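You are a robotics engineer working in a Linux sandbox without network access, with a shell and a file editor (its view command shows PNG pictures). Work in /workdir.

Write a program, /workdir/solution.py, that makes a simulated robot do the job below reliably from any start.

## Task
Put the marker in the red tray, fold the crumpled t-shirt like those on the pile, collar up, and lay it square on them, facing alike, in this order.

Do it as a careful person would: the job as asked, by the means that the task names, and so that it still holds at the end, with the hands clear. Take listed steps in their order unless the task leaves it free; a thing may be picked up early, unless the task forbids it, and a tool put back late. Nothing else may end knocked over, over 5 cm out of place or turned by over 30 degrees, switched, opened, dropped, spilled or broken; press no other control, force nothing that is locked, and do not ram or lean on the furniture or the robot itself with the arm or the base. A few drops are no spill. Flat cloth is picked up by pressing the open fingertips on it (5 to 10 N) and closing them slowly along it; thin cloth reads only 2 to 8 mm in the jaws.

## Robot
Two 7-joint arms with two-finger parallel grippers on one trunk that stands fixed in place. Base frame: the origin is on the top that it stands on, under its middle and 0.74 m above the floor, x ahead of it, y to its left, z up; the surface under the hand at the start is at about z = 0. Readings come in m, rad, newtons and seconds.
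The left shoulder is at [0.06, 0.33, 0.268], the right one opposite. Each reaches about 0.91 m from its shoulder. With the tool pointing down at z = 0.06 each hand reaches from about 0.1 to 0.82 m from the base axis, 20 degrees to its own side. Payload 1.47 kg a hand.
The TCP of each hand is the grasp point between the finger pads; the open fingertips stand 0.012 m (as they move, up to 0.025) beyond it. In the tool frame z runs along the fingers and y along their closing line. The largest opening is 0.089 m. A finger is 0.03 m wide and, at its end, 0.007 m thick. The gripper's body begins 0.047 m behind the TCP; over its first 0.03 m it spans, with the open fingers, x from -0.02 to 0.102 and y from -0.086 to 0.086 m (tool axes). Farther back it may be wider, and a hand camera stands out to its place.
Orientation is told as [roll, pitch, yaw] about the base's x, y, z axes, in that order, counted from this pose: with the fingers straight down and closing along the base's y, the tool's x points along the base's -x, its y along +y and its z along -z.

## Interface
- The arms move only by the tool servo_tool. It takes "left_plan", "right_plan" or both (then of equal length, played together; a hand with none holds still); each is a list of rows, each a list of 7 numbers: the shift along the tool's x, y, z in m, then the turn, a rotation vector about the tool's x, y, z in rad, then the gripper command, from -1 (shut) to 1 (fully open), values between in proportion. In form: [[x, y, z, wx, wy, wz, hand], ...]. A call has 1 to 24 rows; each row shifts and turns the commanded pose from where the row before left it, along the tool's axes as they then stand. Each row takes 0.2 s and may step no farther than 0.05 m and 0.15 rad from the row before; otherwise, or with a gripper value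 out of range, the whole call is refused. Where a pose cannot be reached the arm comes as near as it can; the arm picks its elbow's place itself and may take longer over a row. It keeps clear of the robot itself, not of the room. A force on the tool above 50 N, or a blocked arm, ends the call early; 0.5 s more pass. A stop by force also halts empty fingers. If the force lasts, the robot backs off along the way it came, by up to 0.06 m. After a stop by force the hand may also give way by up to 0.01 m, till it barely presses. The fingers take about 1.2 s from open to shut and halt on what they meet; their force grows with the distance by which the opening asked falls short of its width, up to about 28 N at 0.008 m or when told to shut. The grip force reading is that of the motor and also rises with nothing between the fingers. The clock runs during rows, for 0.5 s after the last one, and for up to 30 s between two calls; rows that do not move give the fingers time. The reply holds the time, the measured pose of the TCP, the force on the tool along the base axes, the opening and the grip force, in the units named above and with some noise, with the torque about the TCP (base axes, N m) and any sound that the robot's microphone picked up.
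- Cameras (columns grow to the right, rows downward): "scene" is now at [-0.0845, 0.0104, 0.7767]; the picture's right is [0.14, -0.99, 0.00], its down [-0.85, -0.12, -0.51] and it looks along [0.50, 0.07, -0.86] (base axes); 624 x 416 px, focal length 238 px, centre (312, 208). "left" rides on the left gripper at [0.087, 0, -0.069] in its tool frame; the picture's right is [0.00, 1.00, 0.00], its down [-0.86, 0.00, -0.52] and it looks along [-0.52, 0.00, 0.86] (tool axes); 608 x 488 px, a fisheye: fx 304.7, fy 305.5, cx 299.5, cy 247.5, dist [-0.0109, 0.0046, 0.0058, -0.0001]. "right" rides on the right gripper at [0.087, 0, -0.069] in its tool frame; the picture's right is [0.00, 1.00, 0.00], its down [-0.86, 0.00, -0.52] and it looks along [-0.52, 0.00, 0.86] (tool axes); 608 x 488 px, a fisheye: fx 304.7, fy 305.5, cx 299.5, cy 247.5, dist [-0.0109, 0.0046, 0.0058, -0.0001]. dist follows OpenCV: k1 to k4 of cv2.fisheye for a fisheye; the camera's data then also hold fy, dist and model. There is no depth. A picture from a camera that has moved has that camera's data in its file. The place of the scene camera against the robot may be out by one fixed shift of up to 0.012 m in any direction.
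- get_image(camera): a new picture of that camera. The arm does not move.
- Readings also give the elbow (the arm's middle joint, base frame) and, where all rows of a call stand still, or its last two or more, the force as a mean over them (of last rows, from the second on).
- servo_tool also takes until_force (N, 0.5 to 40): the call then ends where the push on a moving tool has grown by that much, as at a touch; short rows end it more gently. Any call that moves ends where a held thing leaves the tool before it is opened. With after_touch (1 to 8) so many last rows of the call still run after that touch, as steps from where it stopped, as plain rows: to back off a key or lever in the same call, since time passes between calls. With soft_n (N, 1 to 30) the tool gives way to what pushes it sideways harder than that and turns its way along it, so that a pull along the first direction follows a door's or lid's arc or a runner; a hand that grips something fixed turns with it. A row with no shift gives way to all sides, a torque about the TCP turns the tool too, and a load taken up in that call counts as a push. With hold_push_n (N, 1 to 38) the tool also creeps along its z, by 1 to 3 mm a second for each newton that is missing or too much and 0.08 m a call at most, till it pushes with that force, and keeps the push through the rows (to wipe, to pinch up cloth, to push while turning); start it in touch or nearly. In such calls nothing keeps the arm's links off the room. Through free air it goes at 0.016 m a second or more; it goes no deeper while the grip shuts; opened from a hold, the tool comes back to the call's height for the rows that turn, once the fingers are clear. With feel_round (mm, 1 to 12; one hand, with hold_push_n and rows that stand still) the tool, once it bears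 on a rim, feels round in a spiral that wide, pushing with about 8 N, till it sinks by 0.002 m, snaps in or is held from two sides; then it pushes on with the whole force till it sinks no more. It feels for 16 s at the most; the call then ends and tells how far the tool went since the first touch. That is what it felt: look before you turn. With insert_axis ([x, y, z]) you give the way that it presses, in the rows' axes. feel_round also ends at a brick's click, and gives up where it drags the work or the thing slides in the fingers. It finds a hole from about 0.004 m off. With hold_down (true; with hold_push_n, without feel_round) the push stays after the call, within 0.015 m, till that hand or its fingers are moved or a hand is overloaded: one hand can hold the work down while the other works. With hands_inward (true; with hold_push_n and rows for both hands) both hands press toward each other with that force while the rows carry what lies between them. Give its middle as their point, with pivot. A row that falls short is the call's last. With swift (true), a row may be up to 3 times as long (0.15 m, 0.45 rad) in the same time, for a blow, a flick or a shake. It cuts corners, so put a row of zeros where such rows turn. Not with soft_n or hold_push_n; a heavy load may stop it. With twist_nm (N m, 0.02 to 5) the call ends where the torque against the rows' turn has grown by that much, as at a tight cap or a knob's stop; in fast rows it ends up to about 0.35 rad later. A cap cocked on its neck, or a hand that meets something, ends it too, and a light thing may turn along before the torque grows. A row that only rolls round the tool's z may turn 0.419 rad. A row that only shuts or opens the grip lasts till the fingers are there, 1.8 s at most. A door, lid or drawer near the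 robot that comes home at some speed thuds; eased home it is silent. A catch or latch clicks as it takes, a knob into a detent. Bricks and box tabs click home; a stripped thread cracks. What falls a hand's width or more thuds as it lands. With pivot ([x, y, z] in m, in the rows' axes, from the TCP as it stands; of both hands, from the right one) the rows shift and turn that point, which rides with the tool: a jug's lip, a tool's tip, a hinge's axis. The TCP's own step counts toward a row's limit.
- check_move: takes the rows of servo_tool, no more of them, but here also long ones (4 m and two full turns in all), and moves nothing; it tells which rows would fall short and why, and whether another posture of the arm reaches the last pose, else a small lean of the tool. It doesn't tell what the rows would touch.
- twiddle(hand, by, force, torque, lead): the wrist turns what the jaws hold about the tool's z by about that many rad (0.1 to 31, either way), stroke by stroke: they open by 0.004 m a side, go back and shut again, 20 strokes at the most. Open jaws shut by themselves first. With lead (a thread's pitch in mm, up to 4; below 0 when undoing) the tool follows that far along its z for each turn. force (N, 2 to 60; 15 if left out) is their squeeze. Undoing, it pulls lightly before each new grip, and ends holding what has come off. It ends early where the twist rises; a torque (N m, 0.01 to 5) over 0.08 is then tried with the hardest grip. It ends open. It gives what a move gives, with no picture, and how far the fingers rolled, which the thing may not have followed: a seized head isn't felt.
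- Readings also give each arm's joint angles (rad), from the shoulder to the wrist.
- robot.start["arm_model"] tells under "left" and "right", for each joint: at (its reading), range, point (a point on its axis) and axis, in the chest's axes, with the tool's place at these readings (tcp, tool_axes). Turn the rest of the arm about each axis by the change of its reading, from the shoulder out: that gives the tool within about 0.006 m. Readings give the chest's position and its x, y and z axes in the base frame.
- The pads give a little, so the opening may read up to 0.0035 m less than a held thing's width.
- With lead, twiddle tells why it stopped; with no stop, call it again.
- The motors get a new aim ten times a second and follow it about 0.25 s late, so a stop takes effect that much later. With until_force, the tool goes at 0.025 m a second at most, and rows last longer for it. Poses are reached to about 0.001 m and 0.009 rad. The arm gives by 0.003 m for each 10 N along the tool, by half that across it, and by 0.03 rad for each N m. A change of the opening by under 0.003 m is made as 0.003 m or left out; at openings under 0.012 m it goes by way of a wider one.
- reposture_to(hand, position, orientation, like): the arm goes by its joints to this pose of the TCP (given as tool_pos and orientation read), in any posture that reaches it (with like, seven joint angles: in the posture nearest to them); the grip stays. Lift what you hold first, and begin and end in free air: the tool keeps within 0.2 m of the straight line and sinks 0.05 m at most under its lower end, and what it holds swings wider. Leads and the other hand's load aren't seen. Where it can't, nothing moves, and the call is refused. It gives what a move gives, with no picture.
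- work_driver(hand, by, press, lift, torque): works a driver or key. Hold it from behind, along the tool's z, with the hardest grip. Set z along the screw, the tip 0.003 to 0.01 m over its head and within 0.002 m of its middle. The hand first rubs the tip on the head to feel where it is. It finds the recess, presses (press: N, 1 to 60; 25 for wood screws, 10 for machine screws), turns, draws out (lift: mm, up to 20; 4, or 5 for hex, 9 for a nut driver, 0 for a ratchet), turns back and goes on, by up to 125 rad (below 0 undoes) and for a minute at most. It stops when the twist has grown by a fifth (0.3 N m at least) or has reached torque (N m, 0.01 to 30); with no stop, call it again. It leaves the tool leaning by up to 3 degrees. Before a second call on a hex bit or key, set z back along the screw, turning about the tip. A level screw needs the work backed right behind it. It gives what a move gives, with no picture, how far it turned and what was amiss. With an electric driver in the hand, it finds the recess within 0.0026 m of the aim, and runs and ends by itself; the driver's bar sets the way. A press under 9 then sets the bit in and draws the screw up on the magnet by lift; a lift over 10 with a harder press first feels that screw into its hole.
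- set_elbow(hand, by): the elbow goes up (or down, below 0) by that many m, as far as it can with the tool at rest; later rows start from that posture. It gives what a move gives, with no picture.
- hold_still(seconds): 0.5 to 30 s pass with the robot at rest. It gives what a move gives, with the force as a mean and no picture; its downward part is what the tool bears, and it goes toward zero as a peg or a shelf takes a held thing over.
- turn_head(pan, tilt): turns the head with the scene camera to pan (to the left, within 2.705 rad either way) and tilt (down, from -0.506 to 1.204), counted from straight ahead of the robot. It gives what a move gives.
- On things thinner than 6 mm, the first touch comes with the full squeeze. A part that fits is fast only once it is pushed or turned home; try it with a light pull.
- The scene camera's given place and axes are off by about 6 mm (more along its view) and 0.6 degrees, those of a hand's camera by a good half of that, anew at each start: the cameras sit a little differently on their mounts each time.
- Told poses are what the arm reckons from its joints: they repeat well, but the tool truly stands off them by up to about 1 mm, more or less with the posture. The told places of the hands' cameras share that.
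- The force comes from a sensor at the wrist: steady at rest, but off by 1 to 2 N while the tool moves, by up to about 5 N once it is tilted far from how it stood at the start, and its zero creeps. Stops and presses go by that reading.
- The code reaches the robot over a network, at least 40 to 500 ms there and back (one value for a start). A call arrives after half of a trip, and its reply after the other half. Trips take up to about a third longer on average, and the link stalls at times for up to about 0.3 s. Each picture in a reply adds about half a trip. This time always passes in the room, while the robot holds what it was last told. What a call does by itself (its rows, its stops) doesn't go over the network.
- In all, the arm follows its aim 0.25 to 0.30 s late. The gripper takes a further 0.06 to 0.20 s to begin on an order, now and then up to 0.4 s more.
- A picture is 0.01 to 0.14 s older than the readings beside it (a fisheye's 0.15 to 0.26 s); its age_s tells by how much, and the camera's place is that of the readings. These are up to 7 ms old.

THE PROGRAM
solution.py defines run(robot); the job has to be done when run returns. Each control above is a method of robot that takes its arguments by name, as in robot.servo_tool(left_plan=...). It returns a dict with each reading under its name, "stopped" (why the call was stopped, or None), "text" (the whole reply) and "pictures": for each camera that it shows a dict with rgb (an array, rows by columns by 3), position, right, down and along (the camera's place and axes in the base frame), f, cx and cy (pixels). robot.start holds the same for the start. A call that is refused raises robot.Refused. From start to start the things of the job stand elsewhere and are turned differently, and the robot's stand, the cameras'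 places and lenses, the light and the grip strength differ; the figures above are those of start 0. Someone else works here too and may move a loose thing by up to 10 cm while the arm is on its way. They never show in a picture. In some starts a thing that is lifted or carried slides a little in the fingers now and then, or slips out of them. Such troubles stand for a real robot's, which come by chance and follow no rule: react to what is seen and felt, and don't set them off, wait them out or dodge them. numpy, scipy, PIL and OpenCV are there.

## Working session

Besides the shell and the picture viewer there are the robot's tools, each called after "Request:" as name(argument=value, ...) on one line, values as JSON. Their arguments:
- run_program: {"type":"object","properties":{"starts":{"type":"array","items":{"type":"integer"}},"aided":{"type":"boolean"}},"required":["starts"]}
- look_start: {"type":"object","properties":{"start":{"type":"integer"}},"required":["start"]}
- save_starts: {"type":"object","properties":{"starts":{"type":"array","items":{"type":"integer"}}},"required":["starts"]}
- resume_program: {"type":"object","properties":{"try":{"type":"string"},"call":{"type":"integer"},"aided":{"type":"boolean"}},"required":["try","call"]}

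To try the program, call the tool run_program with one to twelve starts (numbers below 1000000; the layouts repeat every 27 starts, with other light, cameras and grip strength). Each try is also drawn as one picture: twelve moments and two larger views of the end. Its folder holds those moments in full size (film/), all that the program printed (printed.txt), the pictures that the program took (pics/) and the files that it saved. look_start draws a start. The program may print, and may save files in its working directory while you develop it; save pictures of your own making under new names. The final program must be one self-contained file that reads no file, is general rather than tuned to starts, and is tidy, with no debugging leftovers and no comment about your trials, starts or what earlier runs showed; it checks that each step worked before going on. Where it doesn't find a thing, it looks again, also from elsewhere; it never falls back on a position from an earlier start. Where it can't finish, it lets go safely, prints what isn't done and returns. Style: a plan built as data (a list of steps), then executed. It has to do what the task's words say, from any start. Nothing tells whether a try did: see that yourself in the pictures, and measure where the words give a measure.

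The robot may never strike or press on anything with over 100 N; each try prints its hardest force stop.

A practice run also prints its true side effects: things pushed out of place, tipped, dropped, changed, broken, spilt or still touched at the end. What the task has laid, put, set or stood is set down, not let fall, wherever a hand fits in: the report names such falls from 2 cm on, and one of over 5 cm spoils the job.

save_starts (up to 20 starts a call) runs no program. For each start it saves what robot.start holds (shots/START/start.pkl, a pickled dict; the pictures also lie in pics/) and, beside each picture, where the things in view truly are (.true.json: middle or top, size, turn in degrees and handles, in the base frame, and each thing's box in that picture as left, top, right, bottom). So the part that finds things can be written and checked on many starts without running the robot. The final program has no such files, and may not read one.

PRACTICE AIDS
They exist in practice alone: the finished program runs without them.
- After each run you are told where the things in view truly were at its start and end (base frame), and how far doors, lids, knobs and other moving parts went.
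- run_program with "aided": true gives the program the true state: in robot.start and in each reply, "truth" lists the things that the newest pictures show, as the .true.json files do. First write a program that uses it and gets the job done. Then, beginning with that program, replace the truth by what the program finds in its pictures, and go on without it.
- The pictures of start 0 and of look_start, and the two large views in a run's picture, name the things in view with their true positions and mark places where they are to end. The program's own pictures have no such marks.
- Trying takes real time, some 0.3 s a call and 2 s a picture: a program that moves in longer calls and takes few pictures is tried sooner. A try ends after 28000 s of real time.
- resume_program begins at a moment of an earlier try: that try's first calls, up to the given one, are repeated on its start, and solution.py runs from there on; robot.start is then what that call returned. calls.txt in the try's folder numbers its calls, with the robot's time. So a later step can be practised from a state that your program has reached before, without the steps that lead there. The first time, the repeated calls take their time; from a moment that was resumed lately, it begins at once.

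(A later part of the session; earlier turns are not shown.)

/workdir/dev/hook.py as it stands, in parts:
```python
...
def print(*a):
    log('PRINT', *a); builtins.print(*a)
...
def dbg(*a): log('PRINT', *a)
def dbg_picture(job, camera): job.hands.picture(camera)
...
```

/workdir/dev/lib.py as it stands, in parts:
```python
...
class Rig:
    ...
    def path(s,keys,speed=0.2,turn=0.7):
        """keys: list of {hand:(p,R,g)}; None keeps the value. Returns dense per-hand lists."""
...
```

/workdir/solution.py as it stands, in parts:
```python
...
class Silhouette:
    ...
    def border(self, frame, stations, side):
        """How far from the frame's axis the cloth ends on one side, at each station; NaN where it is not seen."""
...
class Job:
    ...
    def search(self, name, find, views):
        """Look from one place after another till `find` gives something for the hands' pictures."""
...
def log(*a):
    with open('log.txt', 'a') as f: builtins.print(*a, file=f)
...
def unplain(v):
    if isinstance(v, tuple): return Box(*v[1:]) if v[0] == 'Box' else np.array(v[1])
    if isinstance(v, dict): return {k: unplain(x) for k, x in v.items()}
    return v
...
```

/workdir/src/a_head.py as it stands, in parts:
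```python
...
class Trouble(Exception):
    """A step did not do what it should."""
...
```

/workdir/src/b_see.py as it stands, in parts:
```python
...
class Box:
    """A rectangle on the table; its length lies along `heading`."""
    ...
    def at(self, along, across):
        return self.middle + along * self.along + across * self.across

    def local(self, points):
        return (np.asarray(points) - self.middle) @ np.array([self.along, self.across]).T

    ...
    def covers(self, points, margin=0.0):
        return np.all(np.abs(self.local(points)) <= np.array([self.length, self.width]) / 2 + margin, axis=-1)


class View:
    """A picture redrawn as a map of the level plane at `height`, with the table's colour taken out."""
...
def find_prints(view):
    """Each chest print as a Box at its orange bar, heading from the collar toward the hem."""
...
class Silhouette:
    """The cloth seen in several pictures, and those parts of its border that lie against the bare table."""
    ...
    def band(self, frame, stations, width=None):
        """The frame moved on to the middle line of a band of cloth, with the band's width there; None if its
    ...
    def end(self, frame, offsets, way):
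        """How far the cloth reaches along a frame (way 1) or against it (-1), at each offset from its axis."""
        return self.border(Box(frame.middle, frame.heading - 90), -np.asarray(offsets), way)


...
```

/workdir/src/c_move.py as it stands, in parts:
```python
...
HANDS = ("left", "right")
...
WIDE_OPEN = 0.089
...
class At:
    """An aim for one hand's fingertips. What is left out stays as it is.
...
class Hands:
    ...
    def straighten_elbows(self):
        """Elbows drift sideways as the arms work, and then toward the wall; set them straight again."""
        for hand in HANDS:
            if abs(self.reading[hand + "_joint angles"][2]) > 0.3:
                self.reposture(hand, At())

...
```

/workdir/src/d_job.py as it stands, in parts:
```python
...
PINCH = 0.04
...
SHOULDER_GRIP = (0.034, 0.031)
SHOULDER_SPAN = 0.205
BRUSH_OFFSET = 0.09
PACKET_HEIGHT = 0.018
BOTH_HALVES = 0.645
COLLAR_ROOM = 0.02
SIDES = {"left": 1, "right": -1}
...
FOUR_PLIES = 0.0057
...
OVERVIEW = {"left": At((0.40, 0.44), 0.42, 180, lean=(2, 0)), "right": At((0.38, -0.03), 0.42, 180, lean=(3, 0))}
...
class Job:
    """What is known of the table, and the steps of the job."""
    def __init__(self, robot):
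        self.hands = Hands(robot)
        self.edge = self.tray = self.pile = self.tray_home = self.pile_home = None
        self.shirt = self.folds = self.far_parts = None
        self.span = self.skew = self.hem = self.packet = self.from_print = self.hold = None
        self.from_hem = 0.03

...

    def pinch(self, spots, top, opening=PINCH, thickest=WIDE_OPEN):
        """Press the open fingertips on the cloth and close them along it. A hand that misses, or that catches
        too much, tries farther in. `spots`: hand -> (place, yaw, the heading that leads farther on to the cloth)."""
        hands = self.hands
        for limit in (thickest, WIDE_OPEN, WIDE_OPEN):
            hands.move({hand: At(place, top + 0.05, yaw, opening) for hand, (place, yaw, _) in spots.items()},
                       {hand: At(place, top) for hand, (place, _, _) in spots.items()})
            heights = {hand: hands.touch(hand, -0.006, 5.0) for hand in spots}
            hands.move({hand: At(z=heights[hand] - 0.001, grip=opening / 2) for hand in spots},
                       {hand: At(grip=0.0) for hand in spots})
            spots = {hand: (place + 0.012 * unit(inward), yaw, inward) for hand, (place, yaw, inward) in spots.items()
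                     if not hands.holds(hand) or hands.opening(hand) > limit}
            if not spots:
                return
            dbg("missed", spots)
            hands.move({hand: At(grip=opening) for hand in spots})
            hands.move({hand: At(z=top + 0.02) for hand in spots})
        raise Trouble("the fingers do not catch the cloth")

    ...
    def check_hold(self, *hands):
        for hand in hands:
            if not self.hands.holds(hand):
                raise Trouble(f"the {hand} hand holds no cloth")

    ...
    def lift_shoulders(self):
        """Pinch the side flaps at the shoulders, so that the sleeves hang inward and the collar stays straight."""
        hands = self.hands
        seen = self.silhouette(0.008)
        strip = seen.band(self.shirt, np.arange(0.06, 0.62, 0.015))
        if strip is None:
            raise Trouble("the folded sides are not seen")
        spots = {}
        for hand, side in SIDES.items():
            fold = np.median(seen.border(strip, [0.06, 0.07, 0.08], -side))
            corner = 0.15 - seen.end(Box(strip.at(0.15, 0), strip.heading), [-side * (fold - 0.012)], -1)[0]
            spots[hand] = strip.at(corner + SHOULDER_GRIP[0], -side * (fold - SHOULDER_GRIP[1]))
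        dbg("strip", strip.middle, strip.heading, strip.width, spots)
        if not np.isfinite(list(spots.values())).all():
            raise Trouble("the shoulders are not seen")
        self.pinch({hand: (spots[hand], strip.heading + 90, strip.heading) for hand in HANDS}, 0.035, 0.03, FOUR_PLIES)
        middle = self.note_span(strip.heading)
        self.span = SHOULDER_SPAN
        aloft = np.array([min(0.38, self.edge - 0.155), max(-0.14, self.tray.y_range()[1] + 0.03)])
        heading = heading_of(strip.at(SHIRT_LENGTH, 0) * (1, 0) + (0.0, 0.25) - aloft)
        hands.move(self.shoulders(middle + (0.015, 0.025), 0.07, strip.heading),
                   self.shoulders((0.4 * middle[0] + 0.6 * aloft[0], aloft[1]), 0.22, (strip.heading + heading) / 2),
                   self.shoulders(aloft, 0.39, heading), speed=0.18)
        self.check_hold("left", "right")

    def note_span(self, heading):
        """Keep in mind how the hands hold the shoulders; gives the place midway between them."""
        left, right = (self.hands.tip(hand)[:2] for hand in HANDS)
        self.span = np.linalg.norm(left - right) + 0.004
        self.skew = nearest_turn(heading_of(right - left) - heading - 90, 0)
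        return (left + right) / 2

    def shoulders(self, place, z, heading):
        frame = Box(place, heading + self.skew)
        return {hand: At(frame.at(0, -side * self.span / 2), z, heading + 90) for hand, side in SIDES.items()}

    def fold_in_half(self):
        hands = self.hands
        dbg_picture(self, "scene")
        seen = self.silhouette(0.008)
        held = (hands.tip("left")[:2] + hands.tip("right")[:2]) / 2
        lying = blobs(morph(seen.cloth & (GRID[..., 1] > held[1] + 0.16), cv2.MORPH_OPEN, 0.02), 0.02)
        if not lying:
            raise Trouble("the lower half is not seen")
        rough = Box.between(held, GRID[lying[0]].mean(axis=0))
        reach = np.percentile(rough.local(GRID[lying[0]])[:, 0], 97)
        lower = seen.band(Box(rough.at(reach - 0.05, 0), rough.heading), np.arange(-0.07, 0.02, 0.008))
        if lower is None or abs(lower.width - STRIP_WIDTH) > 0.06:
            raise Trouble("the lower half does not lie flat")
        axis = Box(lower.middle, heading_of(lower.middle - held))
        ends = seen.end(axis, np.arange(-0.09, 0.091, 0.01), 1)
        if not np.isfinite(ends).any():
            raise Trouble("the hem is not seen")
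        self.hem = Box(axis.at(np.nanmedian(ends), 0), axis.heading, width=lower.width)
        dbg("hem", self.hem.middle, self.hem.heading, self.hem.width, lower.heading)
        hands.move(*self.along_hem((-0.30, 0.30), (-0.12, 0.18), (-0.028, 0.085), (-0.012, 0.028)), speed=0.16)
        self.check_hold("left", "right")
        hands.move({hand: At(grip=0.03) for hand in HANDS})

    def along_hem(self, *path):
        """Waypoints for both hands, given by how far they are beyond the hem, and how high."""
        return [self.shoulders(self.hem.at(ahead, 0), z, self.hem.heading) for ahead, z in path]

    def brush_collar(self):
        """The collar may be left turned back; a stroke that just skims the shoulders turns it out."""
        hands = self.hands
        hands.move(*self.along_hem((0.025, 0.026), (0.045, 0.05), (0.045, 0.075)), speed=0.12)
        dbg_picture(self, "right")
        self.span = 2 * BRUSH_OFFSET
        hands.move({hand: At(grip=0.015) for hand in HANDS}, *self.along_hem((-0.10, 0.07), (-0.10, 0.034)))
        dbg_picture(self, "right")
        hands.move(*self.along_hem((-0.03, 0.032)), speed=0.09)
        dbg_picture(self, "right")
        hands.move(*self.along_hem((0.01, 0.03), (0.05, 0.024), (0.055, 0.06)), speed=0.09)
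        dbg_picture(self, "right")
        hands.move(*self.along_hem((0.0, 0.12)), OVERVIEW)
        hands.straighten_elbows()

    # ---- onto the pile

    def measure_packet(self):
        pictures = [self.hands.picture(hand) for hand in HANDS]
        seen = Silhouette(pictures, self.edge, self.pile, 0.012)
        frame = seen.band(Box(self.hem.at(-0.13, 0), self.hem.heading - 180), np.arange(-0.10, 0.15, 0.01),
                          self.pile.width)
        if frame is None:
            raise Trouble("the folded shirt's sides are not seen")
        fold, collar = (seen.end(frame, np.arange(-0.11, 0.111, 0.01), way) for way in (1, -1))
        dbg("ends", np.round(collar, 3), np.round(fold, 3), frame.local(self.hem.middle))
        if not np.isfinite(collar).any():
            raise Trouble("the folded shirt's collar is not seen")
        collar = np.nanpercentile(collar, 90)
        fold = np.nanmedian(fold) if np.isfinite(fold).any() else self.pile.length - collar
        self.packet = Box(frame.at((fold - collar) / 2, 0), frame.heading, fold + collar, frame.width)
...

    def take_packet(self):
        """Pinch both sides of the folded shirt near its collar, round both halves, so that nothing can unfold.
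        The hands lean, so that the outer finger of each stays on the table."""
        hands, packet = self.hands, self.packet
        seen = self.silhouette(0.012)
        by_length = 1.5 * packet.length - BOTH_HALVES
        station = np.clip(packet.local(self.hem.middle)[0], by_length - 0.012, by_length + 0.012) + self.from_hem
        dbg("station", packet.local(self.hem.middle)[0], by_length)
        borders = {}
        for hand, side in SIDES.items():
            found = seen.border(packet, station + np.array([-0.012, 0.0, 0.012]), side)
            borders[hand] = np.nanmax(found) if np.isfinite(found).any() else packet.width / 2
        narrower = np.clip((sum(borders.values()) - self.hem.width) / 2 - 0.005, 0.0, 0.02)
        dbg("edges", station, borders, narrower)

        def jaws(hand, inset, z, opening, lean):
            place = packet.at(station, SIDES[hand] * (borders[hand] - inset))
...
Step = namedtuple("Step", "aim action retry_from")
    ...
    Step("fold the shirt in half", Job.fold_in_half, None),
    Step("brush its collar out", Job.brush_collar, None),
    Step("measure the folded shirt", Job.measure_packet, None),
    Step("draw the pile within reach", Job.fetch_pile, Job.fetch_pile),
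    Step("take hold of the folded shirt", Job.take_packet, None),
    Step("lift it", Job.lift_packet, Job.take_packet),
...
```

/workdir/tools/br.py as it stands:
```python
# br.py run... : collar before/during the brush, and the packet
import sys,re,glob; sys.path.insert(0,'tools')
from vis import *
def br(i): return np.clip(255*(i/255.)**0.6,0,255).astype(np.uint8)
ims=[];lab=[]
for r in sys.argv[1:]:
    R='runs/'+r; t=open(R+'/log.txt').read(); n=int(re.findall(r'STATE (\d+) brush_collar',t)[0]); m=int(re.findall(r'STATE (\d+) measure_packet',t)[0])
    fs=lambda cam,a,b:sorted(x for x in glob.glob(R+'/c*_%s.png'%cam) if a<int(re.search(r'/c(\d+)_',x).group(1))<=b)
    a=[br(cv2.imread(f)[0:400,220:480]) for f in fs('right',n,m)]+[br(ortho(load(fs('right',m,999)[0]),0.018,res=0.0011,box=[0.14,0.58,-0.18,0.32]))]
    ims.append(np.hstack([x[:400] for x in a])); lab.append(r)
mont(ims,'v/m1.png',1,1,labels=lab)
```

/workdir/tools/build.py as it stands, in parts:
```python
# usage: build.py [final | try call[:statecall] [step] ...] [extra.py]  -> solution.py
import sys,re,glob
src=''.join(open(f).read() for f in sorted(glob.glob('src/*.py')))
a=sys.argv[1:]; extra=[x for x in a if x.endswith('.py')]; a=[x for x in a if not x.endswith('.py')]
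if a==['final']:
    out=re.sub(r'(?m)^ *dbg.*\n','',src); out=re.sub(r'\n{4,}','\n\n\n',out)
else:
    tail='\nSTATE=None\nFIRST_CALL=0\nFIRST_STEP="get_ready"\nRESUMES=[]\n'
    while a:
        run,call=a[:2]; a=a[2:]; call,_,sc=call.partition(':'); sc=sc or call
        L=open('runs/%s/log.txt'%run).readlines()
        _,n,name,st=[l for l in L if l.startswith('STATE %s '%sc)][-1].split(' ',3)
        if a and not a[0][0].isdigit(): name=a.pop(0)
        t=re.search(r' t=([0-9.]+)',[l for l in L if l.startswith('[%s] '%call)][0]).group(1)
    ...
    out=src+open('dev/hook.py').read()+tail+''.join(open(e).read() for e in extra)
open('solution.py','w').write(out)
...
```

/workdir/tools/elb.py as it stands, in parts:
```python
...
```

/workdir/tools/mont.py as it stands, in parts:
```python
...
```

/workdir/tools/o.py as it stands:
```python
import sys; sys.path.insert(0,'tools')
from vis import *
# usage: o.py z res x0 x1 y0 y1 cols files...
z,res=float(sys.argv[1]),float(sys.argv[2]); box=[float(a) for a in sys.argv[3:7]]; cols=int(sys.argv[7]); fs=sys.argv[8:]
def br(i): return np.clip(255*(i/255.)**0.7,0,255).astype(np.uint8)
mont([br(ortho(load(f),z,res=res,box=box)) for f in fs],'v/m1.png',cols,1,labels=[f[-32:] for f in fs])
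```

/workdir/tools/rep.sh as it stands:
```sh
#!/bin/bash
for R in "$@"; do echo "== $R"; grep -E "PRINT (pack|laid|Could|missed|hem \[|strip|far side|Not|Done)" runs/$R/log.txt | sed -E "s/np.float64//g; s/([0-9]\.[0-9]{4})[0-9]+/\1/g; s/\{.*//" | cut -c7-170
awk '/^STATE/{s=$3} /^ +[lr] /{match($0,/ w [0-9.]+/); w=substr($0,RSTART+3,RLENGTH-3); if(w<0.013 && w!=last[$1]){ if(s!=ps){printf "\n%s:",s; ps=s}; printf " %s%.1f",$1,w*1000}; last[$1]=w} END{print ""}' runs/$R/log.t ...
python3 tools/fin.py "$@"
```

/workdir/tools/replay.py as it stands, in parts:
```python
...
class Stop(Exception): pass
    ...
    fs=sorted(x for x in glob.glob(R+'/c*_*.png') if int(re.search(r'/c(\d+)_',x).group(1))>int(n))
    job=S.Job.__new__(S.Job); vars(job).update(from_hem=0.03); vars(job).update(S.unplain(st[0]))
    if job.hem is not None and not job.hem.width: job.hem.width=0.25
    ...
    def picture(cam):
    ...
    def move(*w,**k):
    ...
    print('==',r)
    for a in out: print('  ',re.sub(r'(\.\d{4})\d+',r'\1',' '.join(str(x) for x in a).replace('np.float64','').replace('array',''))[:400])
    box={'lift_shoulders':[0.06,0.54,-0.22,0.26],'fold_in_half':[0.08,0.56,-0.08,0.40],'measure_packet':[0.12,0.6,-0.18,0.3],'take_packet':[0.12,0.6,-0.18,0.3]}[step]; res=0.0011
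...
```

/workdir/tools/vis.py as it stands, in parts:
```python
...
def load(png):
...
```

```bash
cd /workdir; grep -v ^STATE runs/046_start298/log.txt | cut -c1-80 | grep -v pic; python3 tools/br.py 046_start298
```

```text
[90] servo_tool rows=6 t=181.4 real=12 
      l [0.4362, 0.2478, 0.1004] [0.0, 0.0, -173.0] F [0.2, 0.1, 0.1] w 0.0304 q
      r [0.2316, 0.2275, 0.0999] [0.0, 0.0, -173.0] F [0.3, 0.0, -0.3] w 0.0296 
[92] servo_tool rows=6 t=184.6 real=31 
      l [0.4416, 0.1046, 0.0584] [-0.0, 0.0, -173.0] F [0.2, 0.3, -0.1] w 0.0156
      r [0.2615, 0.0848, 0.0582] [0.0, 0.0, -173.0] F [0.3, 0.0, -0.1] w 0.0156 
[94] servo_tool rows=4 t=186.9 real=47 
      l [0.4325, 0.1727, 0.0571] [-0.0, 0.0, -173.0] F [0.4, 0.1, 0.2] w 0.0156 
      r [0.2529, 0.1539, 0.0568] [0.0, 0.0, -173.0] F [0.4, -0.4, -0.2] w 0.0156
[96] servo_tool rows=9 t=189.6 real=65 
      l [0.4225, 0.257, 0.0846] [-0.0, 0.0, -173.0] F [0.1, 0.2, 0.2] w 0.0156 q
      r [0.2427, 0.2386, 0.0853] [0.0, 0.0, -173.0] F [0.6, 0.0, -0.3] w 0.0156 
[98] servo_tool rows=11 t=192.6 real=69 
      l [0.4011, 0.4404, 0.445] [0.0, 2.0, -180.0] F [0.4, 0.4, 0.1] w 0.0156 q 
      r [0.3782, -0.0309, 0.444] [-0.0, 3.0, -180.0] F [0.6, 0.4, -0.3] w 0.0156
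PRINT ends [0.19  0.198 0.202 0.207 0.207 0.211 0.219 0.213 0.205 0.204 0.2   0.
PRINT packet [0.3348 0.1001] -91.163408180017 0.34340000000000004 0.294129870129
PRINT print [0.3357 0.0544] -94.12590007669417 0.16960783772754376 [-0.0455 -0.0
PRINT Done: the marker is in the tray, and the shirt lies folded on the pile.
```

View /workdir/v/m1.png

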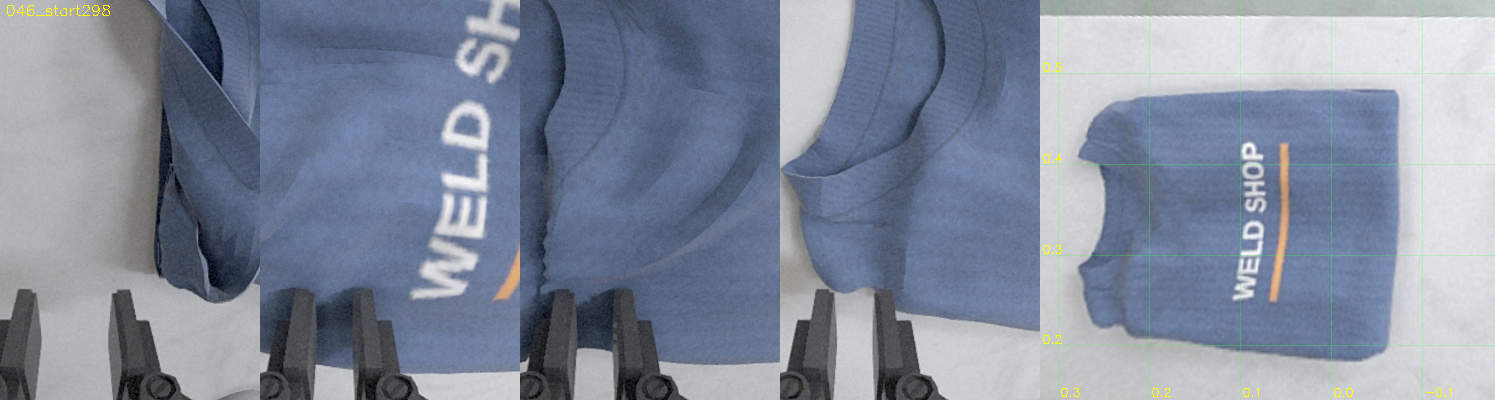

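```bash
cd /workdir; ls runs/040_start283 | grep -v "^c[0-9]"; for r in 038_start224 039_start271 039_start275 040_start283 041_start298 031_start250; do echo == $r; grep -E "PRINT (station|edges|packet|print|hem \[|strip)" runs/$r/log.txt | sed -E "s/np.float64//g; s/([0-9]\.[0-9]{4})[0-9]+/\1/g; s/array//g" | cut -c7-150; done; cat runs/040_start283/printed.txt | tail -3
```

```text
calls.txt
film
film.png
log.txt
pics
printed.txt
solution.py
== 038_start224
strip [ 0.2583 -0.1657] 82.2888 [0.2645 0.2635] {'left': ([ 0.3611, -0.1292]), 'right': ([ 0.1671, -0.1019])}
hem [0.3454 0.2086] 96.4672 1.0
packet [0.3432 0.0939] -87.8218 0.3486 0.2940
print [0.3521 0.0308] -89.0592 0.1696 [-0.0632 -0.0079]
station -0.0865 [0.15  nan  nan  nan]
edges -0.1099 {'left': ([0.148, 0.151, 0.15 ]), 'right': ([0.138, 0.139, 0.139])}
== 039_start271
strip [ 0.2611 -0.1544] 84.2523 [0.2339 0.2595] {'left': ([ 0.3605, -0.1152]), 'right': ([ 0.1778, -0.1028])}
hem [0.3374 0.2167] 96.8979 1.0
packet [0.3538 0.0731] -80.0809 0.3368 0.2582
print [0.3586 0.015 ] -84.6462 0.1803 [-0.0583  0.0006]
edges -0.1084 {'left': ([0.129, 0.13 , 0.13 ]), 'right': ([0.128, 0.128, 0.127])}
== 039_start275
strip [ 0.242  -0.1595] 84.6099 [0.2433 0.2479] {'left': ([ 0.3481, -0.1213]), 'right': ([ 0.1483, -0.0985])}
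hem [0.3154 0.2113] 94.9821 0.7674
packet [0.3281 0.099 ] -86.3125 0.352 0.2613
print [0.3327 0.0515] -87.3313 0.1718 [-0.0477 -0.0024]
edges -0.1159 {'left': ([0.128, 0.129, 0.128]), 'right': ([0.126, 0.123, 0.124])}
== 040_start283
strip [ 0.2598 -0.129 ] 83.2455 [0.2596 0.2566] {'left': ([ 0.363 , -0.0909]), 'right': ([ 0.1581, -0.0526])}
hem [0.3534 0.1978] 98.6924 0.9186
packet [0.3745 0.0835] -79.6494 0.3516 0.2678
print [0.3817 0.0212] -81.2245 0.1694 [-0.0627  0.0024]
station -0.1162 -0.1175
edges -0.0862 {'left': ([0.129, 0.131, 0.13 ]), 'right': ([0.132, 0.133, 0.133])}
== 041_start298
strip [ 0.2569 -0.1606] 83.3099 0.255 {'left': ([ 0.3552, -0.1037]), 'right': ([ 0.1637, -0.0883])}
hem [0.3392 0.193 ] 96.9913 0.2615 95.2767
packet [0.3473 0.0663] -86.6037 0.3366 0.2801
print [0.3524 0.0166] -88.0607 0.1677 [-0.0499 -0.0035]
station -0.1269 -0.1401
edges -0.0980 {'left': (0.13), 'right': (0.132)} 0.0
== 031_start250
strip [ 0.2787 -0.1235] 85.5130 [0.2673 0.2537] {'left': ([ 0.3942, -0.0834]), 'right': ([ 0.1607, -0.056 ])}
hem [0.3447 0.2118] 96.4505 0.6976
packet [0.354  0.0927] -79.4977 0.3572 0.2687
print [0.3658 0.0317] -83.8366 0.1634 [-0.0619 -0.0051]
edges -0.0908 {'left': ([0.137, 0.134, 0.134]), 'right': ([0.127, 0.125, 0.125])}
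Done: the marker is in the tray, and the shirt lies folded on the pile.
```

```bash
cd /workdir; python3 - <<'EOF'
p='src/d_job.py'; s=open(p).read()
old=s[s.index('        self.hem = Box(axis.at(np.nanmedian(ends), 0)'):s.index('    # ---- onto the pile')]
new='''        self.hem = Box(axis.at(np.nanmedian(ends), 0), axis.heading, width=lower.width)
        dbg("hem", self.hem.middle, self.hem.heading, self.hem.width, lower.heading, self.lip)
        goal = Box(self.hem.at(HEM_TO_COLLAR - self.lip - 0.012, 0), self.hem.heading)
        hands.move(*self.stroke(goal, (-0.29, 0.30), (-0.11, 0.18), (-0.022, 0.085), (0.0, 0.028)), speed=0.16)
        self.check_hold("left", "right")
        hands.move({hand: At(grip=0.03) for hand in HANDS})
        hands.move(*self.stroke(goal, (0.037, 0.026), (0.06, 0.05), (0.065, 0.075)), speed=0.12)
        dbg_picture(self, "right")
        hands.move(*self.stroke(goal, (0.02, 0.12)), OVERVIEW)
        hands.straighten_elbows()

    def stroke(self, frame, *path):
        """Waypoints for both hands side by side, given by their place along a frame and their height."""
        return [self.shoulders(frame.at(along, 0), z, frame.heading) for along, z in path]

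    def measure_packet(self):
        pictures = [self.hands.picture(hand) for hand in HANDS]
        seen = Silhouette(pictures, self.edge, self.pile, 0.012)
        expected = self.packet or Box(self.hem.at(-0.13, 0), self.hem.heading - 180)
        frame = seen.band(expected, np.arange(-0.10, 0.15, 0.01), self.pile.width)
        if frame is None:
            raise Trouble("the folded shirt's sides are not seen")
        offsets = np.arange(-0.11, 0.111, 0.005)
        fold, collar = (seen.end(frame, offsets, way) for way in (1, -1))
        tips = [collar[np.isfinite(collar) & (side * offsets > 0.045)] for side in SIDES.values()]
        if min(map(len, tips)) < 3:
            raise Trouble("the folded shirt's collar is not seen")
        tips = [np.percentile(ends, 90) for ends in tips]
        collar = np.mean(tips)
        fold = np.nanmedian(fold) if np.isfinite(fold).any() else self.pile.length - collar
        self.packet = Box(frame.at((fold - collar) / 2, 0), frame.heading, fold + collar, frame.width)
        dbg("packet", self.packet.middle, self.packet.heading, self.packet.length, self.packet.width)
        marks = [mark for mark in find_prints(View(pictures[1], PACKET_HEIGHT)) if self.packet.covers(mark.middle)]
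        if not marks:
            raise Trouble("the print does not show on top of the folded shirt")
        self.from_print = Box(marks[0].local(self.packet.middle), self.packet.heading - marks[0].heading)
        self.collar_reach = min(tips) + frame.local(marks[0].middle)[0]
        dbg("print", marks[0].middle, marks[0].heading, marks[0].width, self.from_print.middle, "reach", np.array(tips) + frame.local(marks[0].middle)[0])

    def turn_out_collar(self):
        """A collar that was left turned back stands above the rest; fingers that skim the top push it over."""
        hands = self.hands
        for height in (0.034, 0.029, 0.025):
            if self.collar_reach > LEAST_COLLAR_REACH:
                return
            bar = Box(self.packet.at(-self.from_print.middle[0], 0), self.packet.heading + 180)
            self.span, self.skew = SKIM_SPAN, 0.0
            hands.move({hand: At(grip=0.015) for hand in HANDS}, *self.stroke(bar, (0.08, 0.10), (0.08, 0.05)))
            hands.move(*self.stroke(bar, (0.08, height), (0.19, height - 0.004), (0.23, height - 0.01), (0.235, 0.06)),
                       speed=0.09)
            hands.move(*self.stroke(bar, (0.18, 0.12)), OVERVIEW)
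            hands.straighten_elbows()
            self.measure_packet()
        if self.collar_reach <= LEAST_COLLAR_REACH:
            print("The collar may still be turned back.")

'''
s=s.replace(old,new)
i=s.index('    # ---- onto the pile'); j=s.index('    def take_packet')
s=s[:i]+'    # ---- onto the pile\n\n'+s[j:]
s=s.replace('''        by_length = 1.5 * packet.length - BOTH_HALVES
        station = np.clip(packet.local(self.hem.middle)[0], by_length - 0.012, by_length + 0.012) + self.from_hem
        dbg("station", packet.local(self.hem.middle)[0], by_length)
''','''        station = HEM_TO_COLLAR + self.from_hem - packet.length / 2
        dbg("station", station, packet.local(self.hem.middle)[0])
''')
s=s.replace('BOTH_HALVES = 0.645\n','HEM_TO_COLLAR = 0.057\nLEAST_COLLAR_REACH = 0.21\n')
s=s.replace('SHOULDER_SPAN = 0.205\nBRUSH_OFFSET = 0.09\n','SHOULDER_SPAN, SKIM_SPAN = 0.205, 0.18\n')
s=s.replace('''    Step("brush its collar out", Job.brush_collar, None),
    Step("measure the folded shirt", Job.measure_packet, None),
''','''    Step("measure the folded shirt", Job.measure_packet, None),
    Step("turn its collar out", Job.turn_out_collar, None),
''')
s=s.replace('''0.035, 0.03, FOUR_PLIES)
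        middle = self.note_span(strip.heading)
        self.span = SHOULDER_SPAN
''','''0.035, FOUR_PLIES)
        middle = self.note_span(strip.heading)
        self.span, self.lip = SHOULDER_SPAN, strip.local(middle)[0]
''')
s=s.replace('def pinch(self, spots, top, opening=PINCH, thickest=WIDE_OPEN):','def pinch(self, spots, top, thickest=WIDE_OPEN):')
s=s.replace('top + 0.05, yaw, opening)','top + 0.05, yaw, PINCH)').replace('grip=opening / 2)','grip=PINCH / 2)').replace('hands.move({hand: At(grip=opening) for hand in spots})','hands.move({hand: At(grip=PINCH) for hand in spots})')
s=s.replace('''        self.span = self.skew = self.hem = self.packet = self.from_print = self.hold = None
''','''        self.span = self.skew = self.lip = self.hem = None
        self.packet = self.from_print = self.collar_reach = self.hold = None
''')
open(p,'w').write(s)
EOF
grep -n "opening" src/d_job.py | head -20; python3 tools/build.py; sed -i 's/vars(job).update(from_hem=0.03)/vars(job).update(from_hem=0.03,lip=0.057)/' tools/replay.py; python3 tools/replay.py measure_packet 038_start224 039_start271 039_start275 040_start280 040_start283 031_start250 041_start298 045_start298 046_start298| grep -v ends
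```

```text
82:                     if not hands.holds(hand) or hands.opening(hand) > limit}
152:        hands.move({hand: At(grip=max(hands.opening(hand), PINCH)) for hand in HANDS})
204:        if not 0.012 < self.hands.opening("left") < 0.026:
584:        def jaws(hand, inset, z, opening, lean):
586:            return At(place, z, packet.heading + SIDE_YAWS[hand], opening, -SIDES[hand] * lean * packet.across)
597:            lacking = [hand for hand in lacking if hands.opening(hand) < FOUR_PLIES]
== 038_start224
   packet [0.3431 0.0949] -87.8218 0.3506 0.2940
   print [0.3521 0.0308] -89.0592 0.1696 [-0.0643 -0.0079] reach [0.2388 0.2407]
== 039_start271
   packet [0.3537 0.0738] -80.0809 0.3382 0.2582
   print [0.3586 0.015 ] -84.6462 0.1803 [-0.059   0.0006] reach [0.2264 0.2295]
== 039_start275
   packet [0.3279 0.1008] -86.3125 0.3556 0.2613
   print [0.3327 0.0515] -87.3313 0.1718 [-0.0495 -0.0024] reach [0.2315 0.2231]
== 040_start280
   packet [0.3469 0.0696] -86.2217 0.3147 0.2777
   print [0.3358 0.0315] -89.6647 0.1688 [-0.0381  0.0114] reach [0.1906 0.1987]
== 040_start283
   packet [0.3744 0.084 ] -79.6494 0.3527 0.2678
   print [0.3817 0.0212] -81.2245 0.1694 [-0.0632  0.0024] reach [0.2355 0.2436]
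== 031_start250
   packet [0.3542 0.0916] -79.4977 0.3550 0.2687
   print [0.3658 0.0317] -83.8366 0.1634 [-0.0608 -0.0051] reach [0.2332 0.2439]
== 041_start298
   packet [0.3476 0.0598] -86.6037 0.3235 0.2801
   print [0.3524 0.0166] -88.0607 0.1677 [-0.0434 -0.0033] reach [0.2257 0.1846]
== 045_start298
   packet [0.3378 0.1267] -86.4426 0.323 0.2926
   print [0.3435 0.0871] -87.4720 0.1687 [-0.0398 -0.0039] reach [0.2264 0.1764]
== 046_start298
   packet [0.3348 0.0998] -91.1634 0.3448 0.2941
   print [0.3357 0.0544] -94.1259 0.1696 [-0.0452 -0.0042] reach [0.2143 0.2211]
```

View /workdir/v/m1.png

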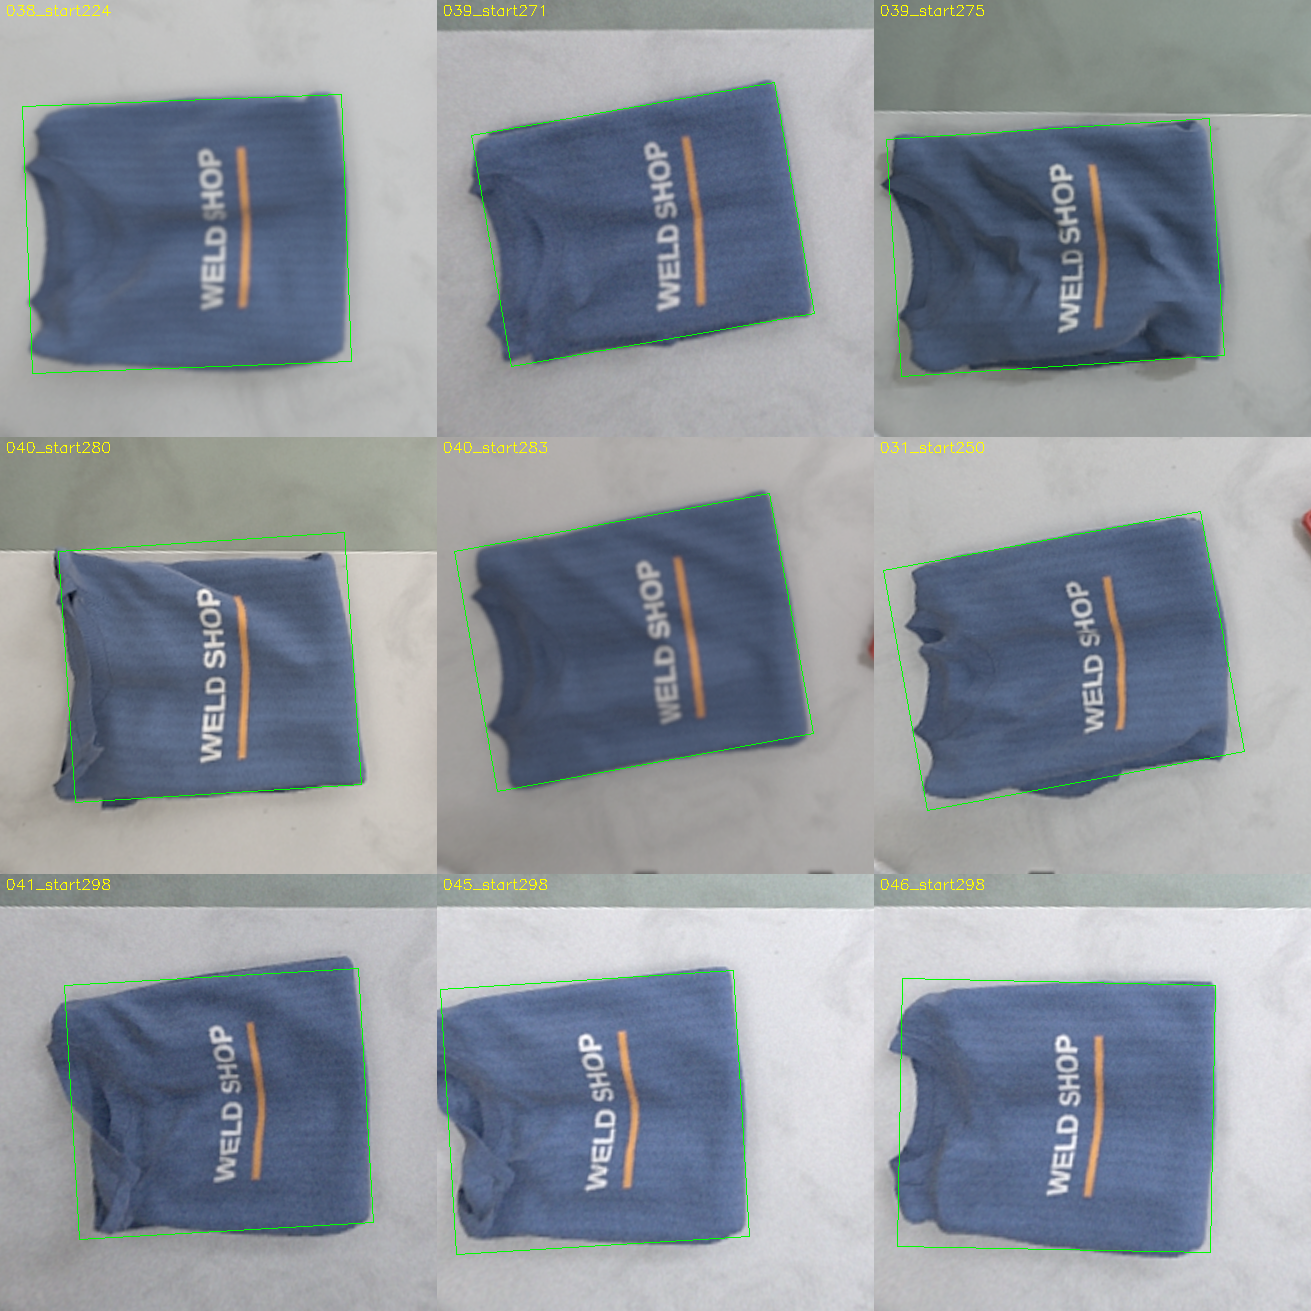

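```bash
cd /workdir; sed -i 's/LEAST_COLLAR_REACH = 0.21/LEAST_COLLAR_REACH = 0.205/' src/d_job.py; python3 tools/build.py; sed -i 's/PRINT (pack|laid/PRINT (pack|print|The|laid/' tools/rep.sh
```

```text
(no output)
```

Request:
run_program(starts=[302,303])

```text
start 302: the program ran to its end; ended at 321 s after 158 calls; force stops 0; side effects: none; picture: runs/047_start302/film.png
truly, at the start (base frame, m): marker middle [0.418, 0.448, 0.01], turned 79.0 degrees; red tray top [0.27, -0.255, 0.004], turned 104.0 degrees; blue work t-shirt middle [0.252, 0.154, 0.02], its own corners (two of the hem, then the upper outer ends) [[0.328, -0.099, 0.01], [0.267, 0.095, 0.001], [0.233, 0.195, 0.02], [0.262, -0.111, 0.006]], the middle of its top edge [0.224, 0.108, 0.002], 25% lying open; red tray middle [0.27, -0.255, 0.013], turned 104.0 degrees; folded blue t-shirt middle [0.177, 0.589, 0.029], turned 91.0 degrees; folded blue t-shirt middle [0.171, 0.583, 0.01], turned 89.0 degrees
truly, at the end (base frame, m): marker middle [0.279, -0.252, 0.014], turned -167.0 degrees; red tray top [0.269, -0.249, 0.004], turned 103.0 degrees; blue work t-shirt middle [0.196, 0.578, 0.054], its own corners (two of the hem, then the upper outer ends) [[0.077, 0.514, 0.044], [0.077, 0.655, 0.05], [0.139, 0.643, 0.061], [0.146, 0.489, 0.055]], the middle of its top edge [0.027, 0.59, 0.041], 25% lying open; red tray middle [0.269, -0.249, 0.013], turned 103.0 degrees; folded blue t-shirt middle [0.173, 0.583, 0.029], turned 90.0 degrees
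Done: the marker is in the tray, and the shirt lies folded on the pile.

start 303: the program ran to its end; ended at 302 s after 144 calls; force stops 0; side effects: none; picture: runs/047_start303/film.png
truly, at the start (base frame, m): marker middle [0.563, 0.412, 0.01], turned 68.0 degrees; red tray top [0.363, -0.19, 0.004], turned 94.0 degrees; blue work t-shirt middle [0.402, 0.204, 0.02], its own corners (two of the hem, then the upper outer ends) [[0.478, -0.049, 0.01], [0.417, 0.145, 0.001], [0.383, 0.245, 0.02], [0.412, -0.061, 0.006]], the middle of its top edge [0.374, 0.158, 0.002], 25% lying open; red tray middle [0.363, -0.19, 0.013], turned 94.0 degrees
truly, at the end (base frame, m): marker middle [0.37, -0.195, 0.014], turned -177.0 degrees; red tray top [0.363, -0.191, 0.004], turned 93.0 degrees; blue work t-shirt middle [0.362, 0.629, 0.053], its own corners (two of the hem, then the upper outer ends) [[0.235, 0.553, 0.045], [0.233, 0.69, 0.046], [0.344, 0.616, 0.043], [0.345, 0.601, 0.049]], the middle of its top edge [0.177, 0.637, 0.041], 28% lying open; red tray middle [0.363, -0.191, 0.013], turned 93.0 degrees; folded blue t-shirt middle [0.327, 0.643, 0.029], turned 92.0 degrees; folded blue t-shirt middle [0.322, 0.64, 0.01], turned 89.0 degrees
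Done: the marker is in the tray, and the shirt lies folded on the pile.
```

```bash
cd /workdir; tools/rep.sh 047_start302 047_start303; grep -c "blocked" runs/047*/log.txt
```

```text
== 047_start302
far side [ 0.2425 -0.1523] 86.2353 1.0 [0.1261 0.1104]
strip [ 0.2408 -0.1522] 84.3738 0.2423 
hem [0.3118 0.2019] 91.1429 0.2250 92.7242 0.0572
packet [0.3204 0.0776] -87.2284 0.3429 0.2410
print [0.3166 0.0229] -91.8523 0.1745 [-0.0547  0.002 ] reach [0.2223 0.2295]
laid [0.0091 0.0029] 1.4155 stack [0.0107 0.0022] -0.0002 -0.0102
Done: the marker is in the tray, and the shirt lies folded on the pile.
;take_heap: l7.5 r4.1;shake_out: l6.7 l6.4;take_hem: l3.5;spread: r3.5;haul_in: l4.1 r4.1;fold_far_side: l4.9 r3.5;lift_shoulders: l3.5 r3.5 r3.2;take_packet: l6.4 r9.6;lift_packet: l5.5 r8.1;lay_packet: r7.5;
047_start302 {'fetch_pile': ['l111:q7=-2.95', 'l112:q7=-3.00']}
== 047_start303
far side [ 0.2673 -0.1281] 84.3495 1.0 [0.1285 0.1144]
strip [ 0.2827 -0.1296] 83.2091 0.2555 
missed 
hem [0.3819 0.1875] 89.6679 0.2513 97.9367 0.0663
packet [0.397  0.0519] -80.9556 0.3148 0.2712
print [0.393  0.0174] -78.5198 0.1668 [-0.033   0.0108] reach [0.1859 0.1957]
packet [0.3914 0.0797] -80.4875 0.3666 0.2668
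print [0.3888 0.0207] -81.5385 0.1704 [-0.058   0.0113] reach [0.2433 0.2389]
laid [0.0055 0.0027] -1.1742 stack [ 0.01  -0.001] 0.0080 -0.0100
Done: the marker is in the tray, and the shirt lies folded on the pile.
;take_heap: l9.2 r3.6;shake_out: l8.4 l7.9;take_hem: l4.3;spread: l4.0 r3.2;fold_far_side: l2.4 r4.3 r4.0;lift_shoulders: l6.7 r4.0 l7.6 l6.7;take_packet: l6.7 r7.6;lift_packet: l5.6 r7.2;lay_packet: l5.3 r6.7;
047_start303 {}
runs/047_start302/log.txt:0
runs/047_start303/log.txt:0
```

View /workdir/v/m1.png

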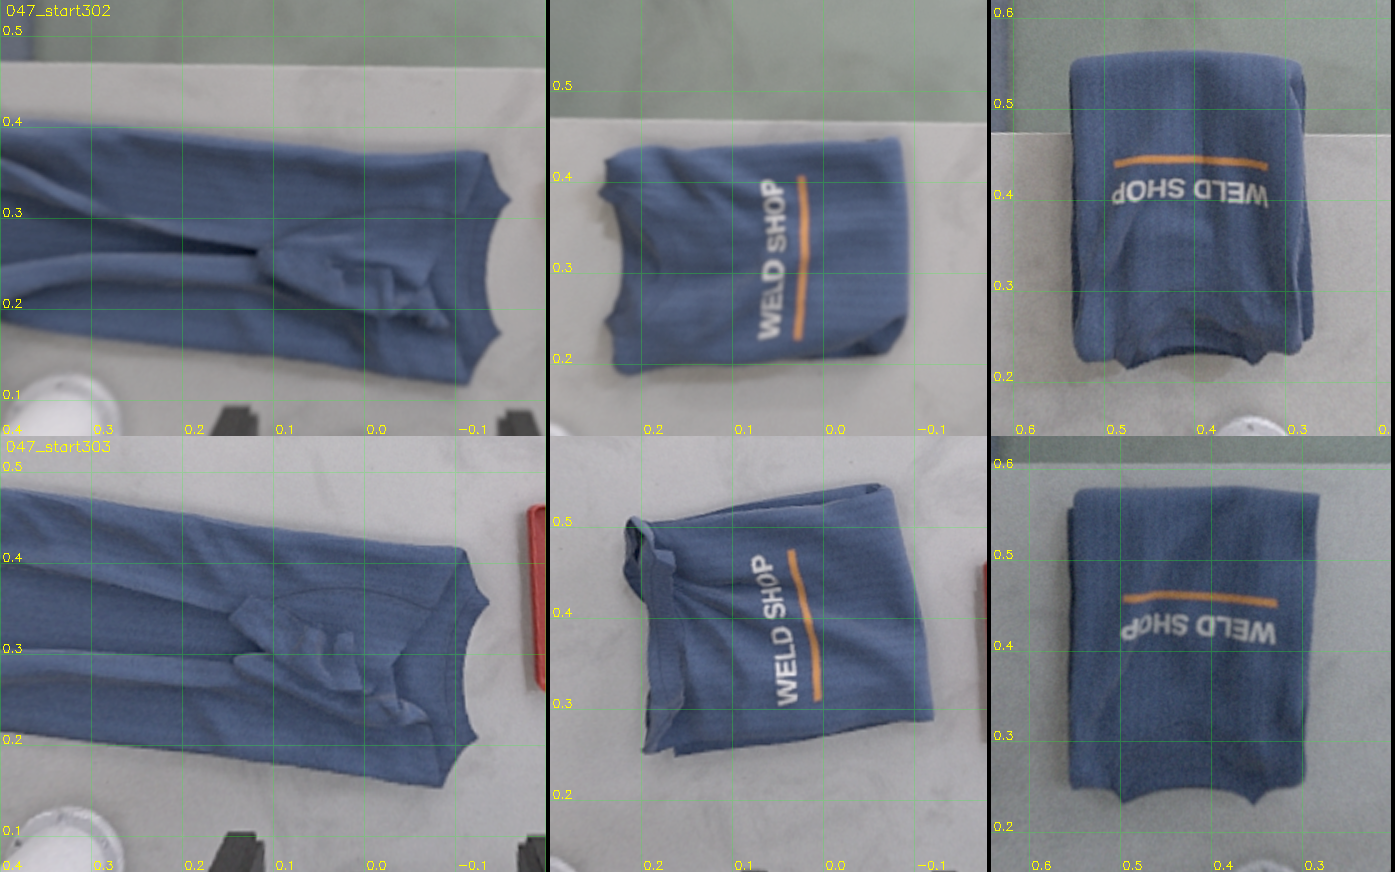

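```bash
cd /workdir; cat > tools/wid.py <<'EOF'
import sys,glob,re,os; sys.path.insert(0,'tools'); sys.path.insert(0,'.')
from vis import *
import solution as S
np.set_printoptions(precision=0,suppress=True)
for r in sys.argv[1:]:
    R='runs/'+r; t=open(R+'/log.txt').read()
    def at(step):
        L=[l for l in t.split('\n') if l.startswith('STATE') and l.split(' ')[2]==step]
        if not L: return None
        _,n,_,st=L[0].split(' ',3); st=S.unplain(eval(st)[0])
        fs=sorted(x for x in glob.glob(R+'/c*_*.png') if int(re.search(r'/c(\d+)_',x).group(1))>int(n))
        return st,S.Silhouette([load([f for f in fs if f.endswith(c+'.png')][0]) for c in S.HANDS],st['edge'],st['pile'],0.008)
    a=at('lift_shoulders')
    if not a: continue
    st,seen=a; ss=np.array([0.07,0.2,0.32,0.44,0.56])
    near=seen.border(st['shirt'],ss,1); far=seen.border(st['shirt'],ss,-1)
    g=lambda p:(re.findall(p,t) or ['-'])[-1]
    print(r[-3:],'edge %.2f'%st['edge'],'haul' if 'PRINT hauled' in t else '    ','aim r%.0f l%.0f'%(st['folds']['right']*1e3,st['folds']['left']*1e3),'near',near*1e3,'far',far*1e3,'w',(near+far)*1e3,'hem',g(r'PRINT hem \[.*?\] \S+ (0\.2\d\d)'),'packet',g(r'PRINT packet \[.*?\] \S+ \S+ (0\.\d\d\d)'))
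EOF
python3 tools/wid.py 039_start275 040_start280 041_start301 047_start302 038_start224 039_start271 041_start298 031_start250 040_start283 047_start303
```

```text
275 edge 0.48 haul aim r120 l131 near [129. 119. 115. 112. 110.] far [130. 126. 129. 133. 142.] w [259. 245. 244. 245. 252.] hem - packet 0.261
280 edge 0.47 haul aim r125 l136 near [134. 117. 108. 109. 106.] far [132. 128. 129. 129. 130.] w [266. 245. 237. 238. 236.] hem - packet -
301 edge 0.48 haul aim r124 l136 near [127. 120. 117. 110. 103.] far [127. 123. 130. 137. 138.] w [254. 243. 247. 247. 241.] hem 0.242 packet -
302 edge 0.47 haul aim r130 l136 near [125. 113. 107. 107. 117.] far [127. 122. 128. 132. 132.] w [252. 235. 235. 239. 249.] hem 0.225 packet 0.241
224 edge 0.62      aim r136 l120 near [118. 120. 123. 117.  nan] far [145. 144. 144. 141.  nan] w [263. 264. 267. 258.  nan] hem - packet 0.294
271 edge 0.57      aim r121 l132 near [106. 105. 111. 105. 101.] far [134. 130. 139. 149. 152.] w [240. 235. 250. 254. 253.] hem - packet 0.258
298 edge 0.57      aim r120 l122 near [129. 123. 126. 124. 125.] far [127. 139. 146. 155. 129.] w [256. 262. 272. 279. 254.] hem 0.261 packet 0.280
250 edge 0.62      aim r125 l104 near [123. 119. 119. 128. 127.] far [139. 142. 143. 136. 118.] w [262. 261. 262. 264. 245.] hem - packet 0.268
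283 edge 0.62      aim r130 l123 near [121. 110. 110. 118. 118.] far [145. 145. 148. 142. 130.] w [266. 255. 258. 260. 248.] hem - packet 0.267
303 edge 0.62      aim r128 l136 near [116. 107. 105. 107. 104.] far [146. 149. 153. 156. 156.] w [262. 256. 258. 263. 260.] hem 0.251 packet 0.266
```

```bash
cd /workdir; for r in 047_start302 047_start303 041_start298 040_start283 039_start275; do echo == $r;  sed -n '/STATE .* take_packet/,/STATE .* lift_packet/p' runs/$r/log.txt | grep -A1 -E "stopped|PRINT edges" | grep -E "^ +[lr] |edges" | cut -c1-100 | sed -E 's/ q \[.*//'; done; python3 tools/o.py 0.02 0.001 0.14 0.58 -0.15 0.3 2 $(ls runs/047_start303/c*_right.png | tail -5 | head -4) >/dev/null; ls runs/047_start303/c*_right.png | tail -5; grep STATE runs/047_start303/log.txt | cut -d' ' -f2,3 | tail -10 | tr '\n' ' '
```

```text
== 047_start302
PRINT edges -0.08449999999999999 {'left': np.float64(0.124), 'right': np.float64(0.12)} 0.0044642857
      l [0.4269, 0.167, 0.0298] [14.0, -0.0, 93.0] F [0.0, -0.6, 1.6] w 0.0528
      r [0.2101, 0.1569, 0.0298] [14.0, -0.0, -87.0] F [0.4, -1.1, 2.9] w 0.0536
== 047_start303
PRINT edges -0.09630000000000002 {'left': np.float64(0.132), 'right': np.float64(0.131)} 0.000830357
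      l [0.4942, 0.1947, 0.0291] [14.0, 0.0, 100.0] F [-0.6, -0.5, 1.6] w 0.0496
      r [0.2577, 0.155, 0.0294] [14.0, 0.0, -81.0] F [0.2, -0.2, 0.7] w 0.0499
== 041_start298
PRINT edges -0.09809999999999999 {'left': np.float64(0.13), 'right': np.float64(0.132)} 0.0
      l [0.4606, 0.1715, 0.0297] [14.0, 0.0, 93.0] F [0.6, 0.1, 0.7] w 0.0498
      r [0.2209, 0.1571, 0.0309] [14.0, 0.0, -87.0] F [0.5, 0.5, 3.2] w 0.0509
== 040_start283
PRINT edges -0.08625978553090234 {'left': array([0.129, 0.131, 0.13 ]), 'right': array([0.132, 0.133
      l [0.4787, 0.1891, 0.0293] [14.0, 0.0, 100.0] F [0.2, -0.1, 0.2] w 0.0496
      r [0.2386, 0.1466, 0.0302] [14.0, -0.0, -80.0] F [0.7, 0.0, 2.2] w 0.05
== 039_start275
PRINT edges -0.11599999999999999 {'left': array([0.128, 0.129, 0.128]), 'right': array([0.126, 0.123
      l [0.4384, 0.2229, 0.0296] [14.0, -0.0, 94.0] F [-0.4, 0.1, 1.4] w 0.0496
      r [0.2049, 0.2071, 0.0292] [14.0, -0.0, -86.0] F [0.1, -0.2, 1.1] w 0.0499
      l [0.4327, 0.2209, 0.0291] [14.0, -0.0, 94.0] F [0.3, -0.2, 0.4] w 0.0624
runs/047_start303/c095_right.png
runs/047_start303/c100_right.png
runs/047_start303/c111_right.png
runs/047_start303/c130_right.png
runs/047_start303/c137_right.png
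85 fold_in_half 93 measure_packet 95 turn_out_collar 100 fetch_pile 109 take_packet 117 lift_packet 119 lay_packet 126 check_stack 128 return_tray 137 return_pile 
```

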